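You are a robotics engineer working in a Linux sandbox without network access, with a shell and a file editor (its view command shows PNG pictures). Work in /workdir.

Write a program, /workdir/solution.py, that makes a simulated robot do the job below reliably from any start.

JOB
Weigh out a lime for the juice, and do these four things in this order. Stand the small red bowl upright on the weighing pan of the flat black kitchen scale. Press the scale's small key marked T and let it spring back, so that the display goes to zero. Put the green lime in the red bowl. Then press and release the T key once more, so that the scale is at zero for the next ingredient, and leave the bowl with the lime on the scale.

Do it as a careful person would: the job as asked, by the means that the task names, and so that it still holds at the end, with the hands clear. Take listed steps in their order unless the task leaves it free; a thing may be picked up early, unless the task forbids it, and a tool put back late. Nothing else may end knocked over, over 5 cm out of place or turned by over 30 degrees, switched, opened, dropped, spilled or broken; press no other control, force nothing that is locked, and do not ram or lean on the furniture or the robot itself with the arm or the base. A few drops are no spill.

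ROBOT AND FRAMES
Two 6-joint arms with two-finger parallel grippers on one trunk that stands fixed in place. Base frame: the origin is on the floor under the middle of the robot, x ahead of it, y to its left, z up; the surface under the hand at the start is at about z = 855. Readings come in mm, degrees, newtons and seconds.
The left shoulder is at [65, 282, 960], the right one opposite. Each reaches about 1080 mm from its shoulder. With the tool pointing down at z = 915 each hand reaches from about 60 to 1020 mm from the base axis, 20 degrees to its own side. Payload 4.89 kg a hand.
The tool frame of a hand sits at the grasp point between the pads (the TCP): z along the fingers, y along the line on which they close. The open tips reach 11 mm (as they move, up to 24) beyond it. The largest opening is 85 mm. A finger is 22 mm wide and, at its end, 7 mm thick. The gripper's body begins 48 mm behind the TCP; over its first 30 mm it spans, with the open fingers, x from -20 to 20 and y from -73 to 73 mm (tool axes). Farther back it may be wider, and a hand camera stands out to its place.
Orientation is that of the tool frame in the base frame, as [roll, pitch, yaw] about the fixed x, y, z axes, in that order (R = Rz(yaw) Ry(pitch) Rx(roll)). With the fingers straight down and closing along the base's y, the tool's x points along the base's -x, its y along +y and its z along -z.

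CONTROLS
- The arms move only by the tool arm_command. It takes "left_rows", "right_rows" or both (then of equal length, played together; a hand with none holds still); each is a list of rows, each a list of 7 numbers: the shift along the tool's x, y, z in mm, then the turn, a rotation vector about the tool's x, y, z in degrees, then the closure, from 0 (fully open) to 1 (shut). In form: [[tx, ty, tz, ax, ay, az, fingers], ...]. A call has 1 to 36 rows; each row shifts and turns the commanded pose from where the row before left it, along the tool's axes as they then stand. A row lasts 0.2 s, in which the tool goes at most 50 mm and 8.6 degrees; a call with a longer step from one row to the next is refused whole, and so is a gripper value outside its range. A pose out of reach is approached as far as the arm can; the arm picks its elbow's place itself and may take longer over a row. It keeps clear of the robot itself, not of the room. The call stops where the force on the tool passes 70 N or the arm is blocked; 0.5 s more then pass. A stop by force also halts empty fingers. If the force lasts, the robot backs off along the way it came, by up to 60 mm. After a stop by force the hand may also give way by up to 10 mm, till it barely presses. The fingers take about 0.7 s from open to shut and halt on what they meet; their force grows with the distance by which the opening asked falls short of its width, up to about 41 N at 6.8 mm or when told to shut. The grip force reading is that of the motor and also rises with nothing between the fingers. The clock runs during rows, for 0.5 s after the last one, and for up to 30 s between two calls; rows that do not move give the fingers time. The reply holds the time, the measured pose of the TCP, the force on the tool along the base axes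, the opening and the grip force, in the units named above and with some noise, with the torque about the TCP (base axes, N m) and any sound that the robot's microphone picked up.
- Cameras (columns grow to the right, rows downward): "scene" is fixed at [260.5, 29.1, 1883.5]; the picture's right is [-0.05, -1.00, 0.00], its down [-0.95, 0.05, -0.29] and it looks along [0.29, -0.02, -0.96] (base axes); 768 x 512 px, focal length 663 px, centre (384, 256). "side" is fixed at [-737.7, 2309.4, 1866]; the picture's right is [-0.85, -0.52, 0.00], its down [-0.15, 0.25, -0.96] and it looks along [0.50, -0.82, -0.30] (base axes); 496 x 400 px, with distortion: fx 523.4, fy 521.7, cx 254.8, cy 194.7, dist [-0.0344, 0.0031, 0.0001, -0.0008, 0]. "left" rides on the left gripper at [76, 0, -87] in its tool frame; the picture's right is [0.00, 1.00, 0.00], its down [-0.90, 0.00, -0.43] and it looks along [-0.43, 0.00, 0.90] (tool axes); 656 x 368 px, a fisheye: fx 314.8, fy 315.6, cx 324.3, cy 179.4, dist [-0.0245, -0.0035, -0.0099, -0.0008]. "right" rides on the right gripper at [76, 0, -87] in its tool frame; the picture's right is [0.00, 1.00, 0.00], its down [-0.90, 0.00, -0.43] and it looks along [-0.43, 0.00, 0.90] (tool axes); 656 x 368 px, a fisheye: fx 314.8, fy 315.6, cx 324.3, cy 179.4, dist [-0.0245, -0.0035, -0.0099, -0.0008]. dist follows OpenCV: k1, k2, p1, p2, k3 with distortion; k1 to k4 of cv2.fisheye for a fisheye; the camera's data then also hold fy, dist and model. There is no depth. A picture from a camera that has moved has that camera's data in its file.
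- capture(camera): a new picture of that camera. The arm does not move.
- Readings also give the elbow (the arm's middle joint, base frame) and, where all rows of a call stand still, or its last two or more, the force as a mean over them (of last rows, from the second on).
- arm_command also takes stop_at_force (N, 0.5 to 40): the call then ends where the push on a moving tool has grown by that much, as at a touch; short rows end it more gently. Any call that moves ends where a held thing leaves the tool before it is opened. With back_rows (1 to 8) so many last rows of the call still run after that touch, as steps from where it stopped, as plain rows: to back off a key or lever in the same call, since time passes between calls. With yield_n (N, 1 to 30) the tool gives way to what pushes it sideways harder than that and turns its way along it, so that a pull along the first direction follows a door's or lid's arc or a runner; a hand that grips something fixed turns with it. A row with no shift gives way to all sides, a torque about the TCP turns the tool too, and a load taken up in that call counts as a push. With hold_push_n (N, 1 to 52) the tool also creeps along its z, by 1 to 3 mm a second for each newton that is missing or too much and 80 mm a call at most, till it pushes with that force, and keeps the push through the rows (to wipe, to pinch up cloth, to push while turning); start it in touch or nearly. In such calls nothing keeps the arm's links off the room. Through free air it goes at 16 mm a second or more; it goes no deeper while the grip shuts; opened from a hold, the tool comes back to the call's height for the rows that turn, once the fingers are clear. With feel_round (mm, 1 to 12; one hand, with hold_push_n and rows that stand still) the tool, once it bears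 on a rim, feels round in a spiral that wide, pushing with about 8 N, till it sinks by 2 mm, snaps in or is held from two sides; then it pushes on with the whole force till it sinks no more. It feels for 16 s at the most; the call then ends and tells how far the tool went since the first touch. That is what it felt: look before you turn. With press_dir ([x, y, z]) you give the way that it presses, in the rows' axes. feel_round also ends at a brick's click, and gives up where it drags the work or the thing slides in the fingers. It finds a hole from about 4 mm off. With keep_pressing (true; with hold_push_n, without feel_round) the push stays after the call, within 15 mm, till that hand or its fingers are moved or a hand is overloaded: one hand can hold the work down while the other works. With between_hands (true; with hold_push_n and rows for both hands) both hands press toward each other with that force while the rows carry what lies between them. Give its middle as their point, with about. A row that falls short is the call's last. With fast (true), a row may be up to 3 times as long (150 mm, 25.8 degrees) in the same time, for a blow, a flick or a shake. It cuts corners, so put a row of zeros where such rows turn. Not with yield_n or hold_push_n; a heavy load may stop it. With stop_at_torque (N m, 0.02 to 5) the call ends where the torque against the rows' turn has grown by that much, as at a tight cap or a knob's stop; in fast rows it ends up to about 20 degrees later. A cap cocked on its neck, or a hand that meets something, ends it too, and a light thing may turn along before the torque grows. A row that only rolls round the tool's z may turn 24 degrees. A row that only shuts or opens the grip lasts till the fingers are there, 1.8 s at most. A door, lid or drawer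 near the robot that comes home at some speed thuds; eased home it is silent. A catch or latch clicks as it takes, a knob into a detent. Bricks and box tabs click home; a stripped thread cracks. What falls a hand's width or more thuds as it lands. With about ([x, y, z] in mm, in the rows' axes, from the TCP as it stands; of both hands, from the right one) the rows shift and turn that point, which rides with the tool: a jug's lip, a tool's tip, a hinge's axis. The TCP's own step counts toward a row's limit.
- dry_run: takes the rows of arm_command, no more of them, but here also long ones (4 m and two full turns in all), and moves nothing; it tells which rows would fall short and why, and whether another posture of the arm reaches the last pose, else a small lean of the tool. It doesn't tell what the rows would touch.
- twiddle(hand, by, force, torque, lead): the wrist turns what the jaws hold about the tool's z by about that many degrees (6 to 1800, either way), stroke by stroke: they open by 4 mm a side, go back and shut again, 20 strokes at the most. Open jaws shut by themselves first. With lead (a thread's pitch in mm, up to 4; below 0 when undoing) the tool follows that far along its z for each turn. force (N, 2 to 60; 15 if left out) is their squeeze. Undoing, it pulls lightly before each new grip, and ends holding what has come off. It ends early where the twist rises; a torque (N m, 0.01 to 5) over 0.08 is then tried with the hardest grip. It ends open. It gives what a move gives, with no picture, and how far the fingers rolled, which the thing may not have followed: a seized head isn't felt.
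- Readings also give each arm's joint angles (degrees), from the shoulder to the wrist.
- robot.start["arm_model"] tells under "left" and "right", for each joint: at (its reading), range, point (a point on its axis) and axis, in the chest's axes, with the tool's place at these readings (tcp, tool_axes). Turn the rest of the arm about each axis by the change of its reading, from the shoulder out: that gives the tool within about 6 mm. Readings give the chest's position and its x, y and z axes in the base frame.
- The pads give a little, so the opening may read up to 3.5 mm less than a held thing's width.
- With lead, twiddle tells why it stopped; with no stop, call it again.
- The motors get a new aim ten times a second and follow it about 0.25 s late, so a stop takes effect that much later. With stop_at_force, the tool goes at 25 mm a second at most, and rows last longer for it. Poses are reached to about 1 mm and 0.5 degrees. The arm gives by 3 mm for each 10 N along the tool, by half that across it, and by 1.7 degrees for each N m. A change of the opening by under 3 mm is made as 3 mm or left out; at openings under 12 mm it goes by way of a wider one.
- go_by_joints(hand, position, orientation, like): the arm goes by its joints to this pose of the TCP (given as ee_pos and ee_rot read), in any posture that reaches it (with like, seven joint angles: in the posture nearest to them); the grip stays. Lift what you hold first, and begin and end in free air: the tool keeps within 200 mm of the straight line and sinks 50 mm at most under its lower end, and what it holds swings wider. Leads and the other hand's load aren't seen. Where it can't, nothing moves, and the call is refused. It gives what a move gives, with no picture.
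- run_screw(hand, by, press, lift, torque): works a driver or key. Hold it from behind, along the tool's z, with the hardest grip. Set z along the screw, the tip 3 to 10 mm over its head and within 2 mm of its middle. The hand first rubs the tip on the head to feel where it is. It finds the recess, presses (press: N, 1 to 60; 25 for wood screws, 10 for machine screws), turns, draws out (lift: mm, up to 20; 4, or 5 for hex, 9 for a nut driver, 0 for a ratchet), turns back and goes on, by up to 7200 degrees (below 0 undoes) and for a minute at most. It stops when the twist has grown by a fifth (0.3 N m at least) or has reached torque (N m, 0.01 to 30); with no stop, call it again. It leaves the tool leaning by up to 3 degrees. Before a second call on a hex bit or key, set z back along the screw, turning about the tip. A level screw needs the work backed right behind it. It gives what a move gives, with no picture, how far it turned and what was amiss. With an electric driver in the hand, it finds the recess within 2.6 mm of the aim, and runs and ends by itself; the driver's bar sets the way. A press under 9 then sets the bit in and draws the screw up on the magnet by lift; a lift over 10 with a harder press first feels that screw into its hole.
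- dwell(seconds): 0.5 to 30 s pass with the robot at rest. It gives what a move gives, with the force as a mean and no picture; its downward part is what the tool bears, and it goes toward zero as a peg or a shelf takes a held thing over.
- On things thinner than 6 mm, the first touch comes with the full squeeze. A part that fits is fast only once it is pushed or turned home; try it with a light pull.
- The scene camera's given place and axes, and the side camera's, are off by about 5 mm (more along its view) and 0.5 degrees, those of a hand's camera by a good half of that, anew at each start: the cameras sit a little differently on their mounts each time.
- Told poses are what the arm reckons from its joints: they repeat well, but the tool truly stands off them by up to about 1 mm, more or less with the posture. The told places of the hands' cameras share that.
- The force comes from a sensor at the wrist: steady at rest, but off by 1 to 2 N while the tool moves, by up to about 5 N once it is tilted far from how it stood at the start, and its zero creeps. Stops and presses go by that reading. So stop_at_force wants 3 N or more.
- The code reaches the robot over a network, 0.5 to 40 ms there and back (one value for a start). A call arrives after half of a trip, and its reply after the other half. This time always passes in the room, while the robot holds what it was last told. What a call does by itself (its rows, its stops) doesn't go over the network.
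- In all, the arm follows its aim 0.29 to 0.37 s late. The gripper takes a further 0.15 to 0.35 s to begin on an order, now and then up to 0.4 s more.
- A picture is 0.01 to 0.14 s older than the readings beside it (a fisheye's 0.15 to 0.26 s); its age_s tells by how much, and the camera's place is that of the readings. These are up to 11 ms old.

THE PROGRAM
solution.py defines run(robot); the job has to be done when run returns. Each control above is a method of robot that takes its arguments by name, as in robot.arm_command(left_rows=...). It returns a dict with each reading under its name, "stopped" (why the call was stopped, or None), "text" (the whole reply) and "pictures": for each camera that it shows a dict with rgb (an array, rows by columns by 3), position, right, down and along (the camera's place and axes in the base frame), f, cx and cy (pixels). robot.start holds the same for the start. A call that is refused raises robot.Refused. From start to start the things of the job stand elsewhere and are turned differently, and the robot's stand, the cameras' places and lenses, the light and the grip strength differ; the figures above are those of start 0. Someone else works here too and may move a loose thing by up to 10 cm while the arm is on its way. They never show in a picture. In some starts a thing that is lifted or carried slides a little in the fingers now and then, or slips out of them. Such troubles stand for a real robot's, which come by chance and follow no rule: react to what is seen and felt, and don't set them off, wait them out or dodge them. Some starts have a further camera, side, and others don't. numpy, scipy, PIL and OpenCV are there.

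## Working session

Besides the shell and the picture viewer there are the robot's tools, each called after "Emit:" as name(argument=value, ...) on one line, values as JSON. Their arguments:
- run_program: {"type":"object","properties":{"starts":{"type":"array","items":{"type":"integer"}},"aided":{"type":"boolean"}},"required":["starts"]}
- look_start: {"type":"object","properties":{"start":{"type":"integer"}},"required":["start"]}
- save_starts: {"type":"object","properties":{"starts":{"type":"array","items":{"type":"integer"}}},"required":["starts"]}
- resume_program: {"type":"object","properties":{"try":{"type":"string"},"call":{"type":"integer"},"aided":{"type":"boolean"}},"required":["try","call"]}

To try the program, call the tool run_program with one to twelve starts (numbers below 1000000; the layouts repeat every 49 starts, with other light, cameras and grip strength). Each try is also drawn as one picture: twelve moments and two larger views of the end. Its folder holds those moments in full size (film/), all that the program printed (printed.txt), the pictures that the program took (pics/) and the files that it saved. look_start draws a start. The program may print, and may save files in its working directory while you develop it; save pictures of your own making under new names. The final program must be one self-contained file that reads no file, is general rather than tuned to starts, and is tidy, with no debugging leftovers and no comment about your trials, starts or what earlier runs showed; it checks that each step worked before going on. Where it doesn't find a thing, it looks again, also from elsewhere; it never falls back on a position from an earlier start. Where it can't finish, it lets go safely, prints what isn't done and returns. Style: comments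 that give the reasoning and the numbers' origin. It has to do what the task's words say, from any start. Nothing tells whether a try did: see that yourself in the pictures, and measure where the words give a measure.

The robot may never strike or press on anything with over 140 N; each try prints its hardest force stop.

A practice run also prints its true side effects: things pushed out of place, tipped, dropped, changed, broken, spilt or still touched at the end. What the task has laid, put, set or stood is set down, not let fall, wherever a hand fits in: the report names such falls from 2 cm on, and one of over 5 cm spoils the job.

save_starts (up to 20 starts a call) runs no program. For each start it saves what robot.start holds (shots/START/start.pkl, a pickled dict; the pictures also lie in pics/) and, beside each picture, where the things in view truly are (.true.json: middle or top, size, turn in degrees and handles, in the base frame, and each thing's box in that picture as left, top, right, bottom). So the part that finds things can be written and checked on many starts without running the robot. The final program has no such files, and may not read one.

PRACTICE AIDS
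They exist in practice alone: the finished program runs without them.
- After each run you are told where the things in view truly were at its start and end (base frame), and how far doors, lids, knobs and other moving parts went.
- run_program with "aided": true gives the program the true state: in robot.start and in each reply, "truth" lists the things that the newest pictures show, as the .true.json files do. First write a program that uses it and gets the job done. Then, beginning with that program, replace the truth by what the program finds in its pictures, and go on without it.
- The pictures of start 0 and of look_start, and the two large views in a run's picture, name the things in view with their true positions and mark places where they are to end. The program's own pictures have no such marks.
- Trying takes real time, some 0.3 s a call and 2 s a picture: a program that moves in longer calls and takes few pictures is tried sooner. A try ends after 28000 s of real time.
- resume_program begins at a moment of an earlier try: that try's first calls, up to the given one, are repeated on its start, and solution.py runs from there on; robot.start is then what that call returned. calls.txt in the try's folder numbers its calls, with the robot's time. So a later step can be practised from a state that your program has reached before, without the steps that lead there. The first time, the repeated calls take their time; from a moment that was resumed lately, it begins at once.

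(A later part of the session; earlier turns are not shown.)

```bash
cd /workdir && cat build.sh && wc -l src/*.py
```

```text
#!/bin/sh
# build.sh        -> debug build ; build.sh final -> clean build
cd /workdir
if [ "$1" = final ]; then cat src/a_geo.py src/b_motion.py src/c_see.py src/c_kitchen.py src/d_job.py | grep -v '#DBG$' > solution.py
else cat src/a_geo.py src/b_motion.py src/c_see.py src/c_kitchen.py src/x_debug.py $1 src/d_job.py $2 > solution.py; fi
   277 src/a_geo.py
   242 src/b_motion.py
   176 src/c_kitchen.py
   341 src/c_see.py
   625 src/d_job.py
   424 src/old_job.py
    30 src/x_debug.py
    18 src/x_drop.py
    41 src/x_explore.py
    40 src/x_explore2.py
     8 src/x_off.py
    36 src/x_pinch.py
    35 src/x_probe.py
    20 src/x_resume.py
    16 src/x_squeeze.py
    53 src/x_stub.py
  2382 total
```

```bash
cd /workdir && cat src/a_geo.py src/b_motion.py
```

```text
import collections
import itertools
import math

import cv2
import numpy as np
from scipy import ndimage
from scipy.optimize import least_squares, minimize
from scipy.spatial.transform import Rotation

COUNTER_Z = 855.0
UP = np.array([0.0, 0.0, 1.0])
BOWL_WALL = np.array([(0, 2.5), (23, 2.5), (39, 15.0), (47, 29.0)])


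# ---------------------------------------------------------------------------
# Poses. A pose is a 4 x 4 matrix; most helpers also take stacks of them.
# ---------------------------------------------------------------------------

def grid(*axes):
    return np.array(list(itertools.product(*axes)), float)


def unit(v):
    v = np.asarray(v, float)
    return v / (np.linalg.norm(v, axis=-1, keepdims=True) + 1e-12)


def make_pose(rot, pos):
    rot, pos = np.asarray(rot, float), np.asarray(pos, float)
    pose = np.zeros(np.broadcast_shapes(rot.shape[:-2], pos.shape[:-1]) + (4, 4))
    pose[..., :3, :3], pose[..., :3, 3], pose[..., 3, 3] = rot, pos, 1.0
    return pose


def turn(axis, degrees):
    vector = np.radians(np.asarray(degrees, float))[..., None] * unit(axis)
    flat = Rotation.from_rotvec(vector.reshape(-1, 3)).as_matrix()
    return flat.reshape(vector.shape[:-1] + (3, 3))


def flat_pose(x, y, yaw, z=0.0):
    return make_pose(turn(UP, yaw), np.stack(np.broadcast_arrays(x, y, z), -1))


def apply(pose, points):
    return np.asarray(points, float) @ np.swapaxes(pose[..., :3, :3], -1, -2) + (
        pose[..., None, :3, 3] if pose.ndim > 2 else pose[:3, 3])


def shifted(pose, vector):
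    return make_pose(pose[..., :3, :3], pose[..., :3, 3] + vector)


def tool_rotation(heading, lean, roll):
    """Fingers down, leaning by `lean` toward `heading`, rolled about their own axis.

    With no roll the hand camera is on the side that faces away from the heading.
    """
    return turn(UP, heading) @ turn([0, 1, 0], 180.0 - np.asarray(lean, float)) @ turn(UP, roll)


def camera_pose(picture):
    return make_pose(Rotation.from_matrix(np.stack([picture[k] for k in ("right", "down", "along")], -1))
                     .as_matrix(), picture["position"])


def between(a, b, step_mm, step_deg):
    """Poses along the straight way from a (left out) to b."""
    vector = Rotation.from_matrix(a[:3, :3].T @ b[:3, :3]).as_rotvec()
    shift = b[:3, 3] - a[:3, 3]
    count = max(1, math.ceil(max(np.linalg.norm(shift) / step_mm,
                                 math.degrees(np.linalg.norm(vector)) / step_deg)))
    part = np.arange(1, count + 1)[:, None] / count
    return make_pose(a[:3, :3] @ Rotation.from_rotvec(part * vector).as_matrix(),
                     a[:3, 3] + part * shift)


def pose_gap(a, b):
    """How far the hand's outermost parts (some 200 mm from the TCP) travel from a to b."""
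    cosine = ((a[..., :3, :3] * b[..., :3, :3]).sum((-1, -2)) - 1) / 2
    return (np.linalg.norm(a[..., :3, 3] - b[..., :3, 3], axis=-1)
            + 200.0 * np.arccos(np.clip(cosine, -1, 1)))


# ---------------------------------------------------------------------------
# The robot's shape, as balls (x, y, z, radius)
# ---------------------------------------------------------------------------

def tip_reach(width):
    """How far the finger tips stand beyond the TCP: 11 mm open, 24 mm shut.

    Each finger swings on a link of 57 mm that stands out by 40 degrees when open.
    """
    sine = math.sin(math.radians(40)) - (85.0 - width) / 114.0
    return 11.0 + 57.0 * (math.sqrt(1 - sine ** 2) - math.cos(math.radians(40)))


def finger_balls(width):
    """Both fingers with their linkage, in the tool frame; the first 16 balls are the pads."""
    tip, half = tip_reach(width), width / 2
    swing = math.radians(40) - math.asin(math.sin(math.radians(40)) - (85.0 - width) / 114.0)
    knuckle = np.array([30.6 + 31.7 * math.cos(swing - 0.12), -83.5 + 31.7 * math.sin(swing - 0.12)])
    outer, inner, root = np.array([half + 25, tip - 51]), np.array([half + 8, tip - 44]), np.array([13, -77])
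    pads = [(x, side * (half + 3.5), tip - z, 4.0)
            for z in (3.5, 12, 21, 30) for x in (-7.5, 7.5) for side in (-1, 1)]
    links = []
    for side in (-1, 1):
        for y, z in np.linspace(knuckle, outer, 4):
            links += [(x, side * y, z, 9.0) for x in (-6, 6)]
        for y, z in np.linspace(root, inner, 3)[1:]:
            links += [(x, side * y, z, 9.0) for x in (-12, 12)]
        links += [(0, side * (half + 9), tip - 34, 9.0), (0, side * 36, -84, 16.0)]
    return np.array(pads + links)


# Wrist flange, gripper housing, the block on its back, and the camera on its bracket.
HOUSING_BALLS = np.array(
    [(0, 0, z, 40.0) for z in (-200, -180, -160, -140, -122)]
    + [(x, y, -105, 16.0) for x in (-16, 16) for y in (-16, 16)]
    + [(0, y, -80, 18.0) for y in (-15, 15)]
    + [(-49, y, z, 7.0) for y in (-13, 13) for z in (-109, -84)]
    + [(48, 0, -115, 8.0), (62, 0, -109, 8.0)]
    + [(83 + x, y, -98 + z, 8.0) for y in (-7, 7) for x, z in ((11, -4), (4, 11), (-11, 4), (-4, -11))])


class ArmShape:
    """Kinematics of one arm in the posture of the start: elbow up, wrist not flipped.

    Joint angles are in radians and leave out the model's unused third joint.
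    """

    def __init__(self, model, chest):
        points, axes = np.array(model["point"]), np.array(model["axis"])

        def across(v):
            return np.linalg.norm(v - axes[1] * (v @ axes[1]))

        self.base = points[0] + chest
        self.sense = np.sign(axes[0][2])
        self.offsets = (points - points[0]) @ axes[1]
        self.upper, self.fore = across(points[3] - points[1]), across(points[4] - points[3])
        self.wrist = abs((points[6] - points[5]) @ axes[5])
        self.tool = abs((model["tcp"] - points[5]) @ axes[6])
        limits = np.delete(np.array(model["range"]), 2, 0) + [3.0, -3.0]
        # Stay off the stretched elbow and the flat wrist, where the joints would race.
        limits[2, 0], limits[4] = 10.0, (14.0, 166.0)
        self.limits = np.radians(limits)

    def joints(self, poses):
        """The angles for tool poses; out of reach, the elbow's is below its limit."""
        z = poses[..., :3, 2]
        reach = poses[..., :3, 3] - self.tool * z - self.base
        ratio = self.offsets[5] / np.hypot(reach[..., 0], reach[..., 1])
        heading = np.arctan2(reach[..., 1], reach[..., 0]) - np.arcsin(np.clip(ratio, -1, 1))
        ahead = np.stack([np.cos(heading), np.sin(heading), 0 * heading], -1)
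        side = np.cross(UP, ahead)
        link = unit(np.cross(z, side))
        reach = reach - self.wrist * link
        out, high = (reach * ahead).sum(-1), reach[..., 2]
        cosine = (out ** 2 + high ** 2 - self.upper ** 2 - self.fore ** 2) / (2 * self.upper * self.fore)
        bend = np.arccos(np.clip(cosine, -1, 1))
        lift = np.arctan2(out, high) - np.arctan2(self.fore * np.sin(bend),
                                                  self.upper + self.fore * np.cos(bend))
        slope = np.arctan2(-link[..., 2], (link * ahead).sum(-1))
        back = -poses[..., :3, 0]
        roll = np.arctan2((np.cross(link, back) * z).sum(-1), (link * back).sum(-1))
        return np.stack([self.sense * heading, lift, bend, lift + bend - slope,
                         np.arccos(np.clip(self.sense * (z * side).sum(-1), -1, 1)), self.sense * roll], -1)

    def place(self, joints):
        """The tool's pose, the links' balls, and the room in mm that the arm has from itself.

        A degree left to a joint's limit counts as 4 mm of that room.
        """
        heading, lift, bend, nod, yaw, roll = np.moveaxis(joints, -1, 0)[..., None]
        ahead = np.concatenate([np.cos(heading), self.sense * np.sin(heading), 0 * heading], -1)
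        side = np.cross(UP, ahead)
        inner, outer = self.offsets[1] * side, self.offsets[3] * side
        elbow = self.base + self.upper * (np.sin(lift) * ahead + np.cos(lift) * UP)
        fore_end = elbow + self.fore * (np.sin(lift + bend) * ahead + np.cos(lift + bend) * UP)
        wrist2 = fore_end + self.offsets[5] * side
        link = np.cos(lift + bend - nod) * ahead - np.sin(lift + bend - nod) * UP
        wrist3 = wrist2 + self.wrist * link
        z = self.sense * np.cos(yaw) * side + np.sin(yaw) * np.cross(side, link)
        x = -np.cos(roll) * link - self.sense * np.sin(roll) * np.cross(z, link)
        pose = make_pose(np.stack([x, np.cross(z, x), z], -1), wrist3 + self.tool * z)

        # Start, end, radius and number of balls of each link, as they look in the pictures.
        # The forearm touches things some 26 mm sooner than its end looks.
        fore_tip = fore_end + 26 * unit(fore_end - elbow)
        tubes = [(self.base + inner, elbow + inner, 62, 6), (elbow + inner / 2, elbow + outer, 62, 2),
                 (elbow + outer, fore_tip + outer, 48, 12), (fore_end + outer - 0.2 * inner, wrist2, 42, 6),
                 (wrist2 - 26 * link, wrist3, 42, 6), (wrist3 - 26 * z, wrist3 + 20 * z, 42, 3)]
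        centres = np.concatenate([a[..., None, :] + (b - a)[..., None, :] * np.linspace(0, 1, count)[:, None]
                                  for a, b, _, count in tubes], -2)
        radii = np.concatenate([[radius] * count for _, _, radius, count in tubes])

        room = 4 * np.degrees(np.minimum(joints - self.limits[:, 0], self.limits[:, 1] - joints).min(-1))
        # With the wrist above the shoulder's axis, the arm's heading would be undecided.
        room = np.minimum(room, ((wrist3 - self.base) * ahead).sum(-1) - 110)
        hand = apply(pose, [(0, 0, -150), (0, 0, -70), (0, 0, 0), (62, 0, -100)])
        shoulder = self.base + 0 * inner
        for a, b, radius in ((shoulder + inner, elbow + inner, 62), (elbow + outer, fore_end + outer, 42),
                             (shoulder - 160 * UP, shoulder + 20 * UP, 70)):
            span, offset = (b - a)[..., None, :], hand - a[..., None, :]
            part = np.clip((offset * span).sum(-1, keepdims=True) / (span ** 2).sum(-1, keepdims=True), 0, 1)
            room = np.minimum(room, np.linalg.norm(offset - part * span, axis=-1).min(-1) - radius - 45)
        return pose, centres, radii, room


# ---------------------------------------------------------------------------
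# Obstacles: signed distance of points from simple solids
# ---------------------------------------------------------------------------

class Solid:
    """A gap to a solid counts `weight` times: what is well known and takes no harm may be passed closely."""

    weight = 1.0

    def weighted(self, weight):
        self.weight = weight
        return self

    def gaps(self, centres, radii):
        return self.weight * (self.distance(centres) - radii)


class Box(Solid):
    def __init__(self, pose, low, high):
        self.pose = pose
        self.middle, self.half = np.add(high, low) / 2, np.subtract(high, low) / 2

    def distance(self, points):
        over = np.abs((points - self.pose[:3, 3]) @ self.pose[:3, :3] - self.middle) - self.half
        x, y, z = over[..., 0], over[..., 1], over[..., 2]
        outside = np.sqrt(np.maximum(x, 0) ** 2 + np.maximum(y, 0) ** 2 + np.maximum(z, 0) ** 2)
        return outside + np.minimum(np.maximum(np.maximum(x, y), z), 0)


class Post(Solid):
    """An upright cylinder; heights count from the counter."""

    def __init__(self, xy, radius, low, high):
        self.xy, self.radius = np.array(xy[:2], float), radius
        self.middle, self.half = COUNTER_Z + (low + high) / 2, (high - low) / 2

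    def distance(self, points):
        out = np.hypot(points[..., 0] - self.xy[0], points[..., 1] - self.xy[1]) - self.radius
        over = np.abs(points[..., 2] - self.middle) - self.half
        return np.hypot(np.maximum(out, 0), np.maximum(over, 0)) + np.minimum(np.maximum(out, over), 0)


class Balls(Solid):
    def __init__(self, centres, radii):
        self.centres, self.radii = np.asarray(centres, float), np.asarray(radii, float)

    def distance(self, points):
        square = ((points ** 2).sum(-1)[..., None] + (self.centres ** 2).sum(-1)
                  - 2 * points @ self.centres.T)
        return (np.sqrt(np.maximum(square, 0)) - self.radii).min(-1)


class Dish(Solid):
    """The bowl as a shell of 5 mm, so that fingers can straddle its wall."""

    def __init__(self, pose):
        self.pose = pose

    def distance(self, points):
        local = (points - self.pose[:3, 3]) @ self.pose[:3, :3]
        out, high = np.hypot(local[..., 0], local[..., 1]), local[..., 2]
        gaps = []
        for (r, z), (dr, dz) in zip(BOWL_WALL, np.diff(BOWL_WALL, axis=0)):
            part = np.clip(((out - r) * dr + (high - z) * dz) / (dr ** 2 + dz ** 2), 0, 1)
            gaps.append(np.hypot(out - r - part * dr, high - z - part * dz))
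        return np.min(gaps, 0) - 2.5


# ---------------------------------------------------------------------------
# Free ways
# ---------------------------------------------------------------------------

# Millimetres that the hand travels for one radian of each joint, roughly.
JOINT_LEVERS = np.array([600.0, 600.0, 450.0, 260.0, 240.0, 110.0])
# The balls stand 3 mm or more proud of the real arm. A way with a gap above ROOMY is taken readily,
# one down to PASSABLE only where the job leaves no other.
ROOMY, PASSABLE = 2.0, -2.0


class Body:
    """An arm with its hand at one opening, and the balls of what it carries (tool frame)."""

    def __init__(self, shape, width, load=()):
        self.shape = shape
        self.local = np.vstack([finger_balls(np.clip(width, 0, 85)), HOUSING_BALLS, *load])

    def balls(self, joints):
        pose, centres, radii, room = self.shape.place(joints)
        return (pose, np.concatenate([apply(pose, self.local[:, :3]), centres], -2),
                np.concatenate([self.local[:, 3], radii]), room)

    def gaps(self, joints, solids):
        """The free distances in mm from the arm's own limits and from each of the solids."""
        _, centres, radii, room = self.balls(joints)
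        return np.array([room] + [solid.gaps(centres, radii).min(-1) for solid in solids])

    def gap(self, joints, solids):
        return self.gaps(joints, solids).min(0)

    def gap_in_reach(self, joints, solids):
        """As gap, but quicker for many postures of which most are out of the arm's range."""
        gap, reached = np.full(len(joints), -math.inf), self.shape.place(joints)[3] > 0
        gap[reached] = self.gap(joints[reached], solids)
        return gap

    def gap_at(self, poses, solids):
        return self.gap(self.shape.joints(poses), solids)

    def least_gap(self, way, solids):
        """The least gap along a way. Where it starts too near a solid, only getting nearer again counts."""
        gaps = self.gaps(way, solids)
        return (gaps + np.minimum.accumulate(np.maximum(ROOMY + 1 - gaps, 0), axis=1)).min()

    def crowding(self, joints, solids, extra):
        """What a millimetre of way costs at each of the postures, and how that changes with them."""
        def cost(gap):
            # Steep near contact, so that the narrowest place decides; gentle far out.
            inside = np.minimum(gap, 0) / 6
            near, far = 300 * np.exp(-np.maximum(gap, 0) / 6), 3 * np.exp(-np.maximum(gap, -30) / 25)
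            return near * (1 - inside + inside ** 2 / 2) + far, -near / 6 * (1 - inside) - far / 25

        nudge = 1e-4
        poses, centres, radii, room = self.balls(joints + nudge * np.eye(7, 6, -1)[:, None])
        plain = cost(room)[0] + (extra(poses) if extra else 0)
        total, push = plain[0].copy(), np.zeros_like(centres[0])
        for solid in solids:
            gaps = solid.gaps(centres[0], radii)
            least = gaps.min(1)
            share = np.exp((least[:, None] - gaps) / 1.5)
            value, slope = cost(least - 1.5 * np.log(share.sum(1)))
            total += value
            weight = share * (slope / share.sum(1))[:, None]
            active = weight < -2e-4
            if active.any():
                probes = solid.gaps(centres[0][active] + 0.1 * np.eye(4, 3, -1)[:, None], 0.0)
                push[active] += weight[active][:, None] * (probes[1:] - probes[0]).T / 0.1
        change = plain[1:] - plain[0] + ((centres[1:] - centres[0]) * push).sum((-1, -2))
        return total, change.T / nudge

    def relax(self, guess, solids, extra=None):
        """Bends a guessed row of postures away from the solids while keeping it short."""
        way = resample(guess, 8.0)
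        tight = 1 + 3 * (self.gap(way, solids) < 25)
        effort = np.concatenate([[0], np.cumsum(way_steps(way) * (tight[1:] + tight[:-1]) / 2)])
        count = int(np.clip(effort[-1] / 50, 10, 70))
        ticks = np.linspace(0, effort[-1], count)
        way = np.stack([np.interp(ticks, effort, column) for column in way.T], -1)
        spacing = np.maximum(way_steps(way), 2.0)
        # Sine waves leave both ends in place, and bend long stretches as readily as short ones.
        orders = np.arange(1, min(count - 1, 32))
        waves = np.sin(np.pi * np.linspace(0, 1, count)[:, None] * orders) / orders

        def bent(values):
            return way + waves @ values.reshape(-1, 6) / JOINT_LEVERS

        def objective(values):
            postures = bent(values)
            crowd, slope = self.crowding(postures, solids, extra)
            steps = np.diff(postures, axis=0) * JOINT_LEVERS
            # Equal to a step's length at the first spacing; hurrying past a solid gains nothing.
            length = (spacing + (steps ** 2).sum(1) / spacing) / 2
            price = 1 + (crowd[1:] + crowd[:-1]) / 2
            pull = (price / spacing)[:, None] * steps
            gradient = slope / JOINT_LEVERS * np.convolve(length, [0.5, 0.5])[:, None]
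            gradient[1:] += pull
            gradient[:-1] -= pull
            total = price @ length
            return 1e3 * math.log(total), 1e3 * (waves.T @ gradient).ravel() / total

        best = minimize(objective, np.zeros(6 * len(orders)), jac=True, method="L-BFGS-B",
                        options={"maxiter": 120, "maxfun": 160, "ftol": 3e-6, "maxcor": 25})
        return bent(best.x)

    def find_way(self, start, goal, solids, outward, extra=None):
        """The roomiest way found between two postures, and its least gap.

        Each guess first draws back along `outward`, out from among the things, and crosses there.
        """
        ends = np.stack([start, goal])
        wanted = min(self.least_gap(ends, solids) - 2, 16)
        straight = resample(ends, 8.0)
        if extra is None and self.least_gap(straight, solids) > wanted + 14:
            return straight, wanted
        guesses, part = [], np.linspace(0, 1, 13)
        for back, rise, swing in itertools.product((60, 140, 220, 300), (20, 130), (0, -70, 70)):
            legs = []
            for end in ends:
                pose = self.shape.place(end)[0]
                drawn = make_pose(turn(UP, swing * part ** 3) @ pose[:3, :3],
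                                  pose[:3, 3] + part[:, None] * (back * outward + rise * UP))
                joints = self.shape.joints(drawn)
                joints[0] = end
                usable = ((self.shape.place(joints[1:])[3] > 0)
                          & (np.abs(np.diff(joints, axis=0)).max(1) < 1.0))
                legs.append(joints[:1 + int(np.cumprod(usable).sum())])
            guesses.append(resample(np.vstack([legs[0], legs[1][::-1]]), 20.0))
        guesses.append(resample(ends, 20.0))
        guesses.sort(key=lambda guess: (3 + np.maximum(10 - self.gap(guess, solids), 0)
                                        + (0.3 * extra(self.shape.place(guess)[0]) if extra else 0)).sum())
        best = None, -math.inf
        for guess in guesses[:2] + guesses[3:10:3]:
            for _ in range(2):
                guess = resample(self.relax(guess, solids, extra), 4.0)
                gap = self.least_gap(guess, solids)
                if gap > best[1]:
                    best = guess, gap
                if gap > wanted:
                    return best
            if best[1] > max(8, 0.7 * wanted):
                break
        return best


def way_steps(way):
    return np.linalg.norm(np.diff(way, axis=0) * JOINT_LEVERS, axis=1)


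def resample(way, step):
    length = np.concatenate([[0], np.cumsum(way_steps(way) + 1e-9)])
    ticks = np.linspace(0, length[-1], max(3, math.ceil(length[-1] / step) + 1))
    return np.stack([np.interp(ticks, length, column) for column in way.T], -1)


# ---------------------------------------------------------------------------
# Driving one hand
# ---------------------------------------------------------------------------

class Hand:
    def __init__(self, robot, side):
        self.robot, self.side = robot, side
        self.shape = ArmShape(robot.start["arm_model"][side], np.array(robot.start["chest position"]))
        # The poses of held things and their balls, in the tool frame.
        self.held, self.load = {}, []
        self.camera_fix, self.camera_offsets = np.eye(4), []
        self.read(robot.start)
        self.closure = float(np.clip(1 - self.width / 85, 0, 1))
        self.mount = np.linalg.inv(self.pose) @ camera_pose(robot.start["pictures"][side])

    def read(self, reply):
        angles = reply[self.side + "_ee_rot"]
        self.pose = make_pose(Rotation.from_euler("xyz", angles, degrees=True).as_matrix(),
                              reply[self.side + "_ee_pos"])
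        self.joints = self.shape.joints(self.pose)
        self.width = float(reply[self.side + "_grip_width"])
        self.stopped = reply.get("stopped")
        self.force = reply[self.side + "_gripper_force"]  #DBG
        if self.stopped and "as much as was asked" not in self.stopped: print("  reply:", self.stopped[:75], self.width)  #DBG

    def body(self, width=None):
        return Body(self.shape, self.width if width is None else width, self.load)

    def as_solid(self, pose=None):
        """The whole arm, as it stands or with the tool at a pose, as a rough obstacle for the other one."""
        pose, centres, radii, _ = self.shape.place(self.joints if pose is None else self.shape.joints(pose))
        return Balls([*centres[::2], *apply(pose, [(0, 0, -150), (15, 0, -70)])], [*radii[::2] + 15, 60, 105])

    def send(self, poses, opening=None, **options):
        """One call whose rows lead through the given poses, with one new opening or one for each pose."""
        closures = self.closure if opening is None else np.clip(1 - np.asarray(opening) / 85, 0, 1)
        rows, last = [], self.pose
        for pose, closure in zip(poses, np.broadcast_to(closures, len(poses))):
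            step = np.linalg.inv(last) @ pose
            vector = Rotation.from_matrix(step[:3, :3]).as_rotvec(degrees=True)
            rows.append([*map(float, step[:3, 3]), *map(float, vector), float(closure)])
            last, self.closure = pose, closure
        self.read(self.robot.arm_command(**{self.side + "_rows": rows}, **options))

    def set_opening(self, width):
        self.send([self.pose] * 3, width)

    def rake(self, width):
        """Closes slowly, drawing back by as much as the tips swing forward, so that they don't dig in."""
        widths = np.linspace(self.width, width, 13)[1:]
        self.send([shifted(self.pose, (tip_reach(self.width) - tip_reach(step)) * self.pose[:3, 2])
                   for step in widths], widths)

    def slide(self, goal, step=8.0, **options):
        """A short straight move."""
        self.send(between(self.pose, goal, max(step, pose_gap(self.pose, goal) / 35), step / 2), **options)

    def follow(self, way, solids):
        """Runs through a row of postures, slower where it is tight. False if it was stopped."""
        way = resample(way, 2.0)
        poses, gaps = self.shape.place(way)[0], self.body().gap(way, solids)
        shift = np.linalg.norm(np.diff(poses[:, :3, 3], axis=0), axis=1)
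        swing = pose_gap(poses[:-1], poses[1:]) - shift
        # One measure for shift and turn: 42 of it in a row stay under both limits of a row.
        length = np.maximum.reduce([shift, 1.7 * swing, 0.6 * way_steps(way)]) + 1e-6
        # The motors lag and so cut corners; rows hardly longer than the gap keep that harmless.
        speed = np.clip(1.2 * gaps, 3.0, 30.0 if self.load else 42.0)
        speed[[0, -1]] = 4.0
        for k in [*range(len(length)), *reversed(range(len(length)))]:
            speed[k:k + 2] = np.minimum(speed[k:k + 2], math.sqrt(speed[k:k + 2].min() ** 2 + 16.0 * length[k]))
        clock = np.concatenate([[0], np.cumsum(2 * length / (speed[1:] + speed[:-1]))])
        ticks = np.linspace(0, clock[-1], max(2, math.ceil(clock[-1])) + 1)[1:]
        stops = np.round(np.interp(ticks, clock, np.arange(len(way)))).astype(int)
        # Where the gap is small, a touch ends the call at a few newtons.
        tight = ndimage.maximum_filter1d(gaps[stops] < 12, 5)
        for stretch in np.split(np.arange(len(stops)), np.flatnonzero(np.diff(tight)) + 1):
            for part in np.array_split(stretch, math.ceil(len(stretch) / 36)):
                self.send(poses[stops[part]], **({"stop_at_force": 12.0} if tight[part[0]] else {}))
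                if self.stopped or pose_gap(self.pose, poses[stops[part[-1]]]) > 12:
                    # Back off from whatever it was, by some 15 mm of the same way.
                    here = np.argmin(pose_gap(self.pose, poses))
                    self.send(poses[np.maximum(here - np.arange(2, 10, 2), 0)]
                              if pose_gap(self.pose, poses[here]) < 12 else [self.pose])
                    return False
        return True
```

```bash
cd /workdir && cat src/c_see.py
```

```text
# ---------------------------------------------------------------------------
# Pictures
# ---------------------------------------------------------------------------

def ramp(value, low, high):
    return np.clip((value - low) / (high - low), 0, 1)


class View:
    """One picture of a hand's camera, as maps that tell how well each pixel fits a colour."""

    def __init__(self, picture, hand, screens=()):
        self.hand, self.screens = hand, list(screens)
        self.lens = {key: picture[key] for key in ("f", "fy", "cx", "cy", "dist")}
        self.told = camera_pose(picture)
        rgb = cv2.GaussianBlur(picture["rgb"].astype(np.float32), (0, 0), 0.7)
        height, width = rgb.shape[:2]

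        # Of no use are the corners outside the fisheye's circle, the gripper's housing
        # at the lower border, and the fingers.
        rows, columns = np.mgrid[:height, :width]
        blind = (np.hypot(columns - picture["cx"], rows - picture["cy"]) > 0.48 * width) | (rows > 0.93 * height)
        balls = finger_balls(np.clip(hand.width, 0, 85))
        centres = apply(hand.pose, balls[:, :3])
        sizes = picture["f"] * (1.3 * balls[:, 3] + 2) / np.linalg.norm(centres - self.eye, axis=1)
        fingers = np.zeros((height, width), np.uint8)
        for pixel, size in zip(self.project(centres), sizes):
            cv2.circle(fingers, tuple(int(value) for value in pixel), int(size), 1, -1)
        blind |= cv2.morphologyEx(fingers, cv2.MORPH_CLOSE, np.ones((13, 13), np.uint8)) > 0

        # Ratios of the channels don't change with the light's strength; the greys give its cast.
        log = np.log(cv2.GaussianBlur(rgb, (0, 0), 0.7) + 4)
        red, blue, bright = log[..., 0] - log[..., 1], log[..., 2] - log[..., 1], log.max(-1)
        grey = ~blind & (np.hypot(red, blue) < 0.3)
        if grey.sum() > 2000:
            red, blue = red - np.median(red[grey]), blue - np.median(blue[grey])
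        # The scale and the blender's trim are about half as bright as the counter.
        bright = (bright - np.percentile(bright[~blind], 65)) / 0.6
        self.maps = dict(
            zip("rgb", cv2.split(rgb)), open=(~blind).astype(np.float32), bright=bright, dark=-bright,
            red=ramp(red + np.minimum(blue, 0), 0.25, 1.0),
            green=ramp(-blue, 0.15, 0.5) * ramp(-red, -0.25, -0.1),
            orange=ramp(-blue, 0.25, 0.5) * ramp(red, 0.1, 0.28) * ramp(-blue - red, -0.4, -0.15),
            teal=ramp(-red, 0.1, 0.35) * ramp(blue, -0.25, -0.12),
            lilac=ramp(red + blue, 0.0, 0.12) * ramp(-np.hypot(red, blue), -0.35, -0.25) * ramp(bright, -1.5, -0.5))
        if hand.width > 80:
            hand.camera_offsets.append(camera_offset(self))

    @property
    def pose(self):
        return self.told @ self.hand.camera_fix

    @property
    def eye(self):
        return self.pose[:3, 3]

    def project(self, points):
        x, y, z = np.moveaxis((points - self.eye) @ self.pose[:3, :3], -1, 0)
        across = np.hypot(x, y) + 1e-9
        # The lens polynomial turns back on itself far outside the picture.
        angle = np.minimum(np.arctan2(across, z), 1.3)
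        bent = angle * np.polyval([*self.lens["dist"][::-1], 1], angle ** 2) / across
        return np.stack([self.lens["cx"] + self.lens["f"] * x * bent, self.lens["cy"] + self.lens["fy"] * y * bent], -1)

    def sample(self, points, *names):
        """The values of some maps where the points appear; 0 outside the picture."""
        pixels = np.moveaxis(self.project(points)[..., ::-1], -1, 0)
        return [ndimage.map_coordinates(self.maps[name], pixels, order=1) for name in names]

    def outline(self, corners, count):
        """Points spread along the outline of a convex body, and the outward direction across the sight."""
        rays = corners - self.eye
        ahead = unit(rays.mean(0))
        right = unit(np.cross(ahead, self.pose[:3, 1] + 0.01 * self.pose[:3, 2]))
        flat = rays @ np.stack([right, np.cross(ahead, right)], -1) / np.maximum(rays @ ahead, 1.0)[:, None]
        hull = cv2.convexHull((1e3 * flat).astype(np.float32), returnPoints=False)[:, 0]
        hull = np.append(hull, hull[0])
        length = np.concatenate([[0], np.cumsum(np.linalg.norm(np.diff(flat[hull], axis=0), axis=1))])
        ticks = (np.arange(count) + 0.5) * length[-1] / count
        points = np.stack([np.interp(ticks, length, column) for column in corners[hull].T], -1)
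        along = np.diff(corners[hull], axis=0)[np.searchsorted(length, ticks) - 1]
        normals = unit(np.cross(along, points - self.eye))
        return points, normals * np.sign(((points - corners.mean(0)) * normals).sum(-1, keepdims=True))

    def hidden(self, points, solids):
        """Which points lie behind one of the solids, a held thing or the other arm."""
        rays = points[..., None, :] + np.linspace(0.03, 0.9, 30)[:, None] * (self.eye - points)[..., None, :]
        return np.any([(solid.distance(rays) < 2).any(-1) for solid in [*solids, *self.screens]]
                      + [np.zeros(points.shape[:-1], bool)], 0)


def camera_offset(view):
    """How far the camera sits off its told place, from where the edges of the wide open fingers show."""
    # A pad is 22 x 7.5 x 37.5 mm; its light back plate begins 1.3 mm behind its face.
    corners = np.array([(11, 1.3, 0), (11, 1.3, -37.5), (11, 7.5, -37.5), (11, 7.5, 0), (11, 0, 0),
                        (-11, 0, 0), (-11, 0, -37.5)]) + [0, view.hand.width / 2, tip_reach(view.hand.width)]
    line = np.linspace(corners[:-1], corners[1:], 14)[2:-2].reshape(-1, 3)
    points = apply(view.hand.pose, np.vstack([line, line * [1, -1, 1]]))
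    light = np.log(view.maps["r"] + view.maps["g"] + view.maps["b"] + 30)
    view.maps["steep"] = np.sqrt(ndimage.gaussian_gradient_magnitude(light, 0.8))
    best = np.zeros(3)
    for step in (1.0, 0.25):
        offsets = best + step * grid(range(-7, 8), range(-7, 8), range(-14, 15, 2))
        shifts = (offsets - view.hand.camera_fix[:3, 3]) @ view.pose[:3, :3].T
        fit = view.sample(points - shifts[:, None], "steep")[0].mean(1)
        best = offsets[np.argmax(fit - 0.002 * ((offsets / CAMERA_PLAY[:3]) ** 2).sum(1))]
    return best


def counter_edge(views, headings, distances):
    """The frame of the counter's front edge: x points inward, the origin is the point nearest to the robot.

    The edge is rounded and catches the light; 12 mm farther in, the flat top begins and is darker.
    """
    points = grid(range(-900, 901, 30), distances, (0,))[:, [1, 0, 2]].reshape(-1, len(distances), 3)
    gap = round(5 / (distances[1] - distances[0]))
    frames, scores, lines = flat_pose(0, 0, headings, COUNTER_Z), [], []
    for frame in frames:
        total, count, spots = 0, 10, apply(frame, points)
        for view in views:
            usable, bright = view.sample(spots, "open", "bright")
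            usable = ((np.minimum(usable[:, :-2 * gap], usable[:, 2 * gap:]) > 0.9)
                      & (np.linalg.norm(spots[:, gap:-gap] - view.eye, axis=-1) < 750))
            total = total + (np.clip(bright[:, :-2 * gap] - bright[:, 2 * gap:], -0.25, 0.25) * usable).sum(0)
            count = count + usable.sum(0)
        # The cupboard's front has such lines too, but behind each of them another one soon follows.
        fall = total / count
        following = ndimage.maximum_filter1d(np.abs(np.append(fall[2 * gap:], np.zeros(2 * gap))), 7 * gap,
                                             origin=-(7 * gap // 2))
        scores.append((fall - 0.7 * following) * np.sqrt(count))
        lines.append((np.diff(fall) ** 2 * count[1:]).sum())
    # All those lines run the same way, which a chance streak doesn't.
    scores = np.array(scores) * (np.abs(headings - headings[np.argmax(lines)]) < 4)[:, None]
    heading, distance = np.unravel_index(np.argmax(scores), scores.shape)
    return frames[heading] @ flat_pose(distances[gap + distance] - 12, 0, 0)


# ---------------------------------------------------------------------------
# What the things look like
# ---------------------------------------------------------------------------

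def lathe(*rings, count=48):
    """Corners of a round body with the given (radius, height) rings."""
    angle = np.linspace(0, 2 * np.pi, count, endpoint=False)
    return np.vstack([np.column_stack([radius * np.cos(angle), radius * np.sin(angle), np.full(count, height)])
                      for radius, height in rings])


def slab(half_x, half_y, rounding, *heights):
    corner = lathe(*((rounding, height) for height in heights), count=24)
    return np.vstack([corner + middle for middle in grid((-1, 1), (-1, 1), (0,)) * [half_x - rounding, half_y - rounding, 0]])


# A convex part: its corners, its colour, how many points of its outline are used, and the
# greatest upward share of their outward direction (higher up, the part meets other parts).
Part = collections.namedtuple("Part", "corners colour count rising", defaults=(1.1,))
# A thing: its parts; points inside the first one's colour; half its width; the contrast, and the
# number of outline points in sight, that no chance pattern reaches; the turns that look different.
Looks = collections.namedtuple("Looks", "parts core radius sure enough turns", defaults=((0,),))

# All sizes were measured in pictures of the things; they count from the middle of the foot.
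# The scale's x points away from its display, the blender's away from its dial.
SCALE_TOP, LIME_RADIUS = 18.0, 21.0
PAN, DISPLAY, KEY = np.array([(19.5, 0, SCALE_TOP), (-84.5, 0, SCALE_TOP + 0.3), (-84.5, -55, 21.0)])
LOOKS = {
    "blender": Looks([Part(lathe((71, 150), (71, 170)), "dark", 40, 0.0),
                      Part(lathe((82, 0), (82, 15)), "dark", 56, -0.1),
                      Part(lathe((35, -78))[:, ::-1] + [0, 0, 75], "dark", 20)],
                     lathe((64, 160), count=12), 86, 0.52, 25, range(-180, 180, 10)),
    "holder": Looks([Part(lathe((37, 0), (37, 170)), "orange", 48, 0.25)],
                    lathe((24, 15), (24, 85), (24, 155), count=6), 60, 0.62, 18),
    "juicer": Looks([Part(lathe((98, 15), (103, 170), (90, 240)), "lilac", 56, 0.25)],
                    lathe((70, 60), (70, 190), count=8), 103, 0.32, 22),
    "scale": Looks([Part(slab(107, 83, 16, 11, SCALE_TOP - 1), "dark", 40),
                    Part(slab(12, 30, 0.5, 0) + DISPLAY, "bright", 28)],
                   lathe((68, SCALE_TOP), count=16), 85, 0.6, 35, range(-180, 180, 6)),
    "brush": Looks([Part(np.vstack([slab(14, 19, 8, 3, 50), slab(8, 16, 4, 115)]), "teal", 36, 0.25)],
                   lathe((12, 15), (12, 55), (12, 100), count=6), 22, 0.54, 14),
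    "bowl": Looks([Part(lathe((23, 0), (33.5, 6.5), (41, 14), (46.5, 23), (50, 30.7)), "red", 48)],
                  lathe((30, 22), count=8), 50, 0.33, 14),
    "lime": Looks([Part(lathe(*((19.7 * math.sin(a), LIME_RADIUS - 20.5 * math.cos(a))
                                for a in np.linspace(0.2, 2.94, 9))), "green", 28)],
                  lathe((13, LIME_RADIUS), count=8), 20, 0.43, 12),
}


def thing_solids(name, pose):
    """The room that a thing takes up: a little more than its outline."""
    foot = pose[:3, 3]
    if name == "scale":
        return [Box(pose, [-109, -85, 0], [111, 85, 19]).weighted(2.0)]
    if name == "bowl":
        return [Dish(pose).weighted(2.5)]
    if name == "lime":
        return [Balls([foot + LIME_RADIUS * UP], [LIME_RADIUS]).weighted(1.5)]
    if name == "holder":
        # The spoons fan out above the tube, and topple at a light touch.
        return [Post(foot, 37, 0, 210), Post(foot, 60, 205, 315)]
    if name == "brush":
        return [Post(foot, 22, 0, 120)]
    if name == "blender":
        # Foot, body, jar, dial and handle.
        return [Post(foot, 86, 0, 80), Post(foot, 81, 0, 120), Post(foot, 75, 0, 410),
                Post(apply(pose, [-90, 0, 0]), 27, 45, 105), Post(apply(pose, [16, -98, 0]), 25, 200, 370)]
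    return [Post(foot, 108, 0, 430), Post(foot, 122, 50, 170)]


def edges(name, pose, view, screens):
    """For each part: its colour, and the points of its outline that nothing hides, with their directions."""
    for part in LOOKS[name].parts:
        corners = apply(pose, part.corners)
        sight = corners.mean(0) - view.eye
        # A part on a thing's side is seen only from that side.
        side = (corners.mean(0) - pose[:3, 3]) * [1, 1, 0] * (np.ptp(corners[:, 2]) > 1)
        if (np.linalg.norm(corners - view.eye, axis=1).min() > 30 and sight @ view.pose[:3, 2] > 0
                and side @ unit(sight) < 1 - 0.3 * np.linalg.norm(side)):
            points, normals = view.outline(corners, part.count)
            keep = (normals[:, 2] < part.rising) & ~view.hidden(points, screens)
            yield part.colour, points[keep], normals[keep]


def contrast(name, pose, view, screens, shifts, spread):
    """For each shift of the pose: the summed contrast of the outline's points (up to 1 each), and how many are in sight."""
    total, seen = np.zeros(len(shifts)), np.zeros(len(shifts))
    for colour, points, normals in edges(name, pose, view, screens):
        pairs = points + shifts[:, None] + spread * np.array([-1, 1])[:, None, None, None] * normals
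        (inner, outer), usable = view.sample(pairs, colour, "open")
        usable = usable.min(0) > 0.9
        total += (np.clip(inner - outer, -1, 1) * usable).sum(-1)
        seen += usable.sum(-1)
    return total, seen


def measure(name, pose, view, screens, reach):
    """Outline points with their directions, and how far out (within `reach`) the picture's edge lies from each."""
    found = [np.empty((0, 7))]
    for colour, points, normals in edges(name, pose, view, screens):
        if len(points):
            step = 0.5 * np.linalg.norm(points - view.eye, axis=1).mean() / view.lens["f"]
            ticks = step * np.arange(-int(reach / step) - 8, int(reach / step) + 9)
            usable, values, *rgb = view.sample(points[:, None] + ticks[:, None] * normals[:, None],
                                               "open", colour, "r", "g", "b")
            # The colour's fall across 2 pixels on either side tells which edge it is...
            fall = ndimage.correlate1d(values, np.array([1, 1, 1, 1, 0, -1, -1, -1, -1]) / 4)
            fall *= ndimage.minimum_filter1d(usable, 9, mode="constant") > 0.9
            near = np.abs(np.arange(len(ticks)) - np.argmax(fall, 1)[:, None]) <= 4
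            # ...and the steepest change in the picture itself tells where it is, however blurred.
            change = np.linalg.norm(ndimage.gaussian_filter1d(rgb, 1.5, order=1), axis=0)
            peak = 1 + np.argmax((change * near * (fall > 0))[:, 1:-1], 1)
            before, top, after = np.take_along_axis(change, peak[:, None] + [-1, 0, 1], 1).T
            good = (fall.max(1) > 0.3) & (top >= np.maximum(before, after))
            offset = ticks[peak] + step * (after - before) / (2 * (2 * top - before - after) + 1e-6)
            found.append(np.column_stack([points, normals, offset])[good])
    return np.vstack(found)


def display_is_zero(scale, view, screens):
    """Whether the display reads "0 g"; None if the view doesn't show it well enough.

    The text is centred. A lone digit stands 3 to 14 mm left of the middle, a longer number reaches
    out to 20 mm, and only a 0 has strokes on both sides with none across between them.
    """
    points = apply(scale, DISPLAY + grid(np.arange(5, -2.1, -0.5), np.arange(26, -2.1, -0.5), (0,))).reshape(15, 57, 3)
    light, usable = view.sample(points, "g", "open")
    sight = view.eye - points[7, 28]
    if usable.min() < 0.9 or sight @ sight > 420 * sight[2] or view.hidden(points[::7, ::7], screens).any():
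        return None
    ink = 1 - light / ndimage.grey_closing(light.max(0), 21)
    strokes = min(ink[:, 24:31].mean(0).max(), ink[:, 39:46].mean(0).max())
    return bool(strokes > 0.15 and max(ink[:, 12:19].max(), ink[2:-2, 33:38].max(0).min()) < 0.6 * strokes)


# ---------------------------------------------------------------------------
# Making the sightings agree
# ---------------------------------------------------------------------------

# How far a camera may sit off its told place: mm along its axes, then radians about them.
CAMERA_PLAY = np.array([2.0, 2.0, 4.0, *np.radians([0.25] * 3)])


class Sighting:
    """A thing's outline in one view: points of the thing, and the planes of sight on which they were seen."""

    def __init__(self, name, pose, view, screens, reach):
        points, normals, offsets = np.hsplit(measure(name, pose, view, screens, reach), [3, 6])
        rays = unit(points + offsets * normals - view.eye)
        self.hand, self.told, self.points = view.hand, view.told, apply(np.linalg.inv(pose), points)
        self.planes = unit(normals - rays * (normals * rays).sum(-1, keepdims=True)) @ view.pose[:3, :3]
        # An edge is good to about a pixel, the arm's pose and a thing's sizes to about a millimetre.
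        self.noise = np.hypot(np.linalg.norm(points - view.eye, axis=1) / view.lens["f"], 1.0)

    def misfit(self, pose):
        """The points' distances from their planes, and their slopes by the thing's place and the camera's."""
        camera = self.told @ self.hand.camera_fix
        seen, normals = apply(np.linalg.inv(camera) @ pose, self.points), self.planes @ camera[:3, :3].T
        swing = np.cross(self.points @ pose[:3, :3].T, normals)[:, 2:]
        slopes = np.hstack([normals[:, :2], swing, -self.planes, np.cross(self.planes, seen)])
        return (seen * self.planes).sum(-1) / self.noise, slopes / self.noise[:, None]


class Stay:
    """A thing for as long as it stands in one place, and the sightings of it there."""

    def __init__(self, pose, can_turn):
        self.pose, self.can_turn, self.sightings, self.doubts = pose, can_turn, [], 0


def adjust(stays, hands=()):
    """Moves the things, and the given hands' cameras on their mounts, till all sightings agree."""
    first = 3 * len(stays)
    # The fingers, 110 mm before the camera, show its offset to about a millimetre.
    by_fingers = np.hstack([np.eye(3), np.cross([0, 25, 110], np.eye(3))])
    for softness in (8.0, 4.0, 2.0, 1.5, 1.5):
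        # A thing is only kept from leaping along a direction that the views leave open.
        normal = np.diag(np.append([(0.002, 0.002, 30.0 if stay.can_turn else 1e9) for stay in stays],
                                   np.zeros(6 * len(hands))))
        pull = np.zeros(len(normal))

        def add(columns, errors, slopes, weights):
            normal[np.ix_(columns, columns)] += slopes.T @ (weights[:, None] * slopes)
            pull[columns] += slopes.T @ (weights * errors)

        camera_columns = {hand: [*first + 6 * k + np.arange(6)] for k, hand in enumerate(hands)}
        for hand, columns in camera_columns.items():
            fix = np.append(hand.camera_fix[:3, 3], Rotation.from_matrix(hand.camera_fix[:3, :3]).as_rotvec())
            add(columns, fix, np.eye(6), CAMERA_PLAY ** -2)
            add(columns, by_fingers @ fix - np.median(hand.camera_offsets, 0), by_fingers, np.array([2.0, 4.0, 1.0]))
        for k, stay in enumerate(stays):
            for sighting in stay.sightings:
                columns = [*range(3 * k, 3 * k + 3), *camera_columns.get(sighting.hand, [])]
                errors, slopes = sighting.misfit(stay.pose)
                # Stray edges count little; a sighting's points share their errors, and count as 12 at most.
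                add(columns, errors, slopes[:, :len(columns)],
                    12 / max(len(errors), 12) / (1 + (errors / softness) ** 2))
        step = -np.linalg.solve(normal, pull)
        for stay, (x, y, yaw) in zip(stays, step[:first].reshape(-1, 3)):
            stay.pose = shifted(stay.pose, [x, y, 0]) @ flat_pose(0, 0, math.degrees(yaw))
        for hand, change in zip(hands, step[first:].reshape(-1, 6)):
            hand.camera_fix = hand.camera_fix @ make_pose(Rotation.from_rotvec(change[3:]).as_matrix(), change[:3])
```

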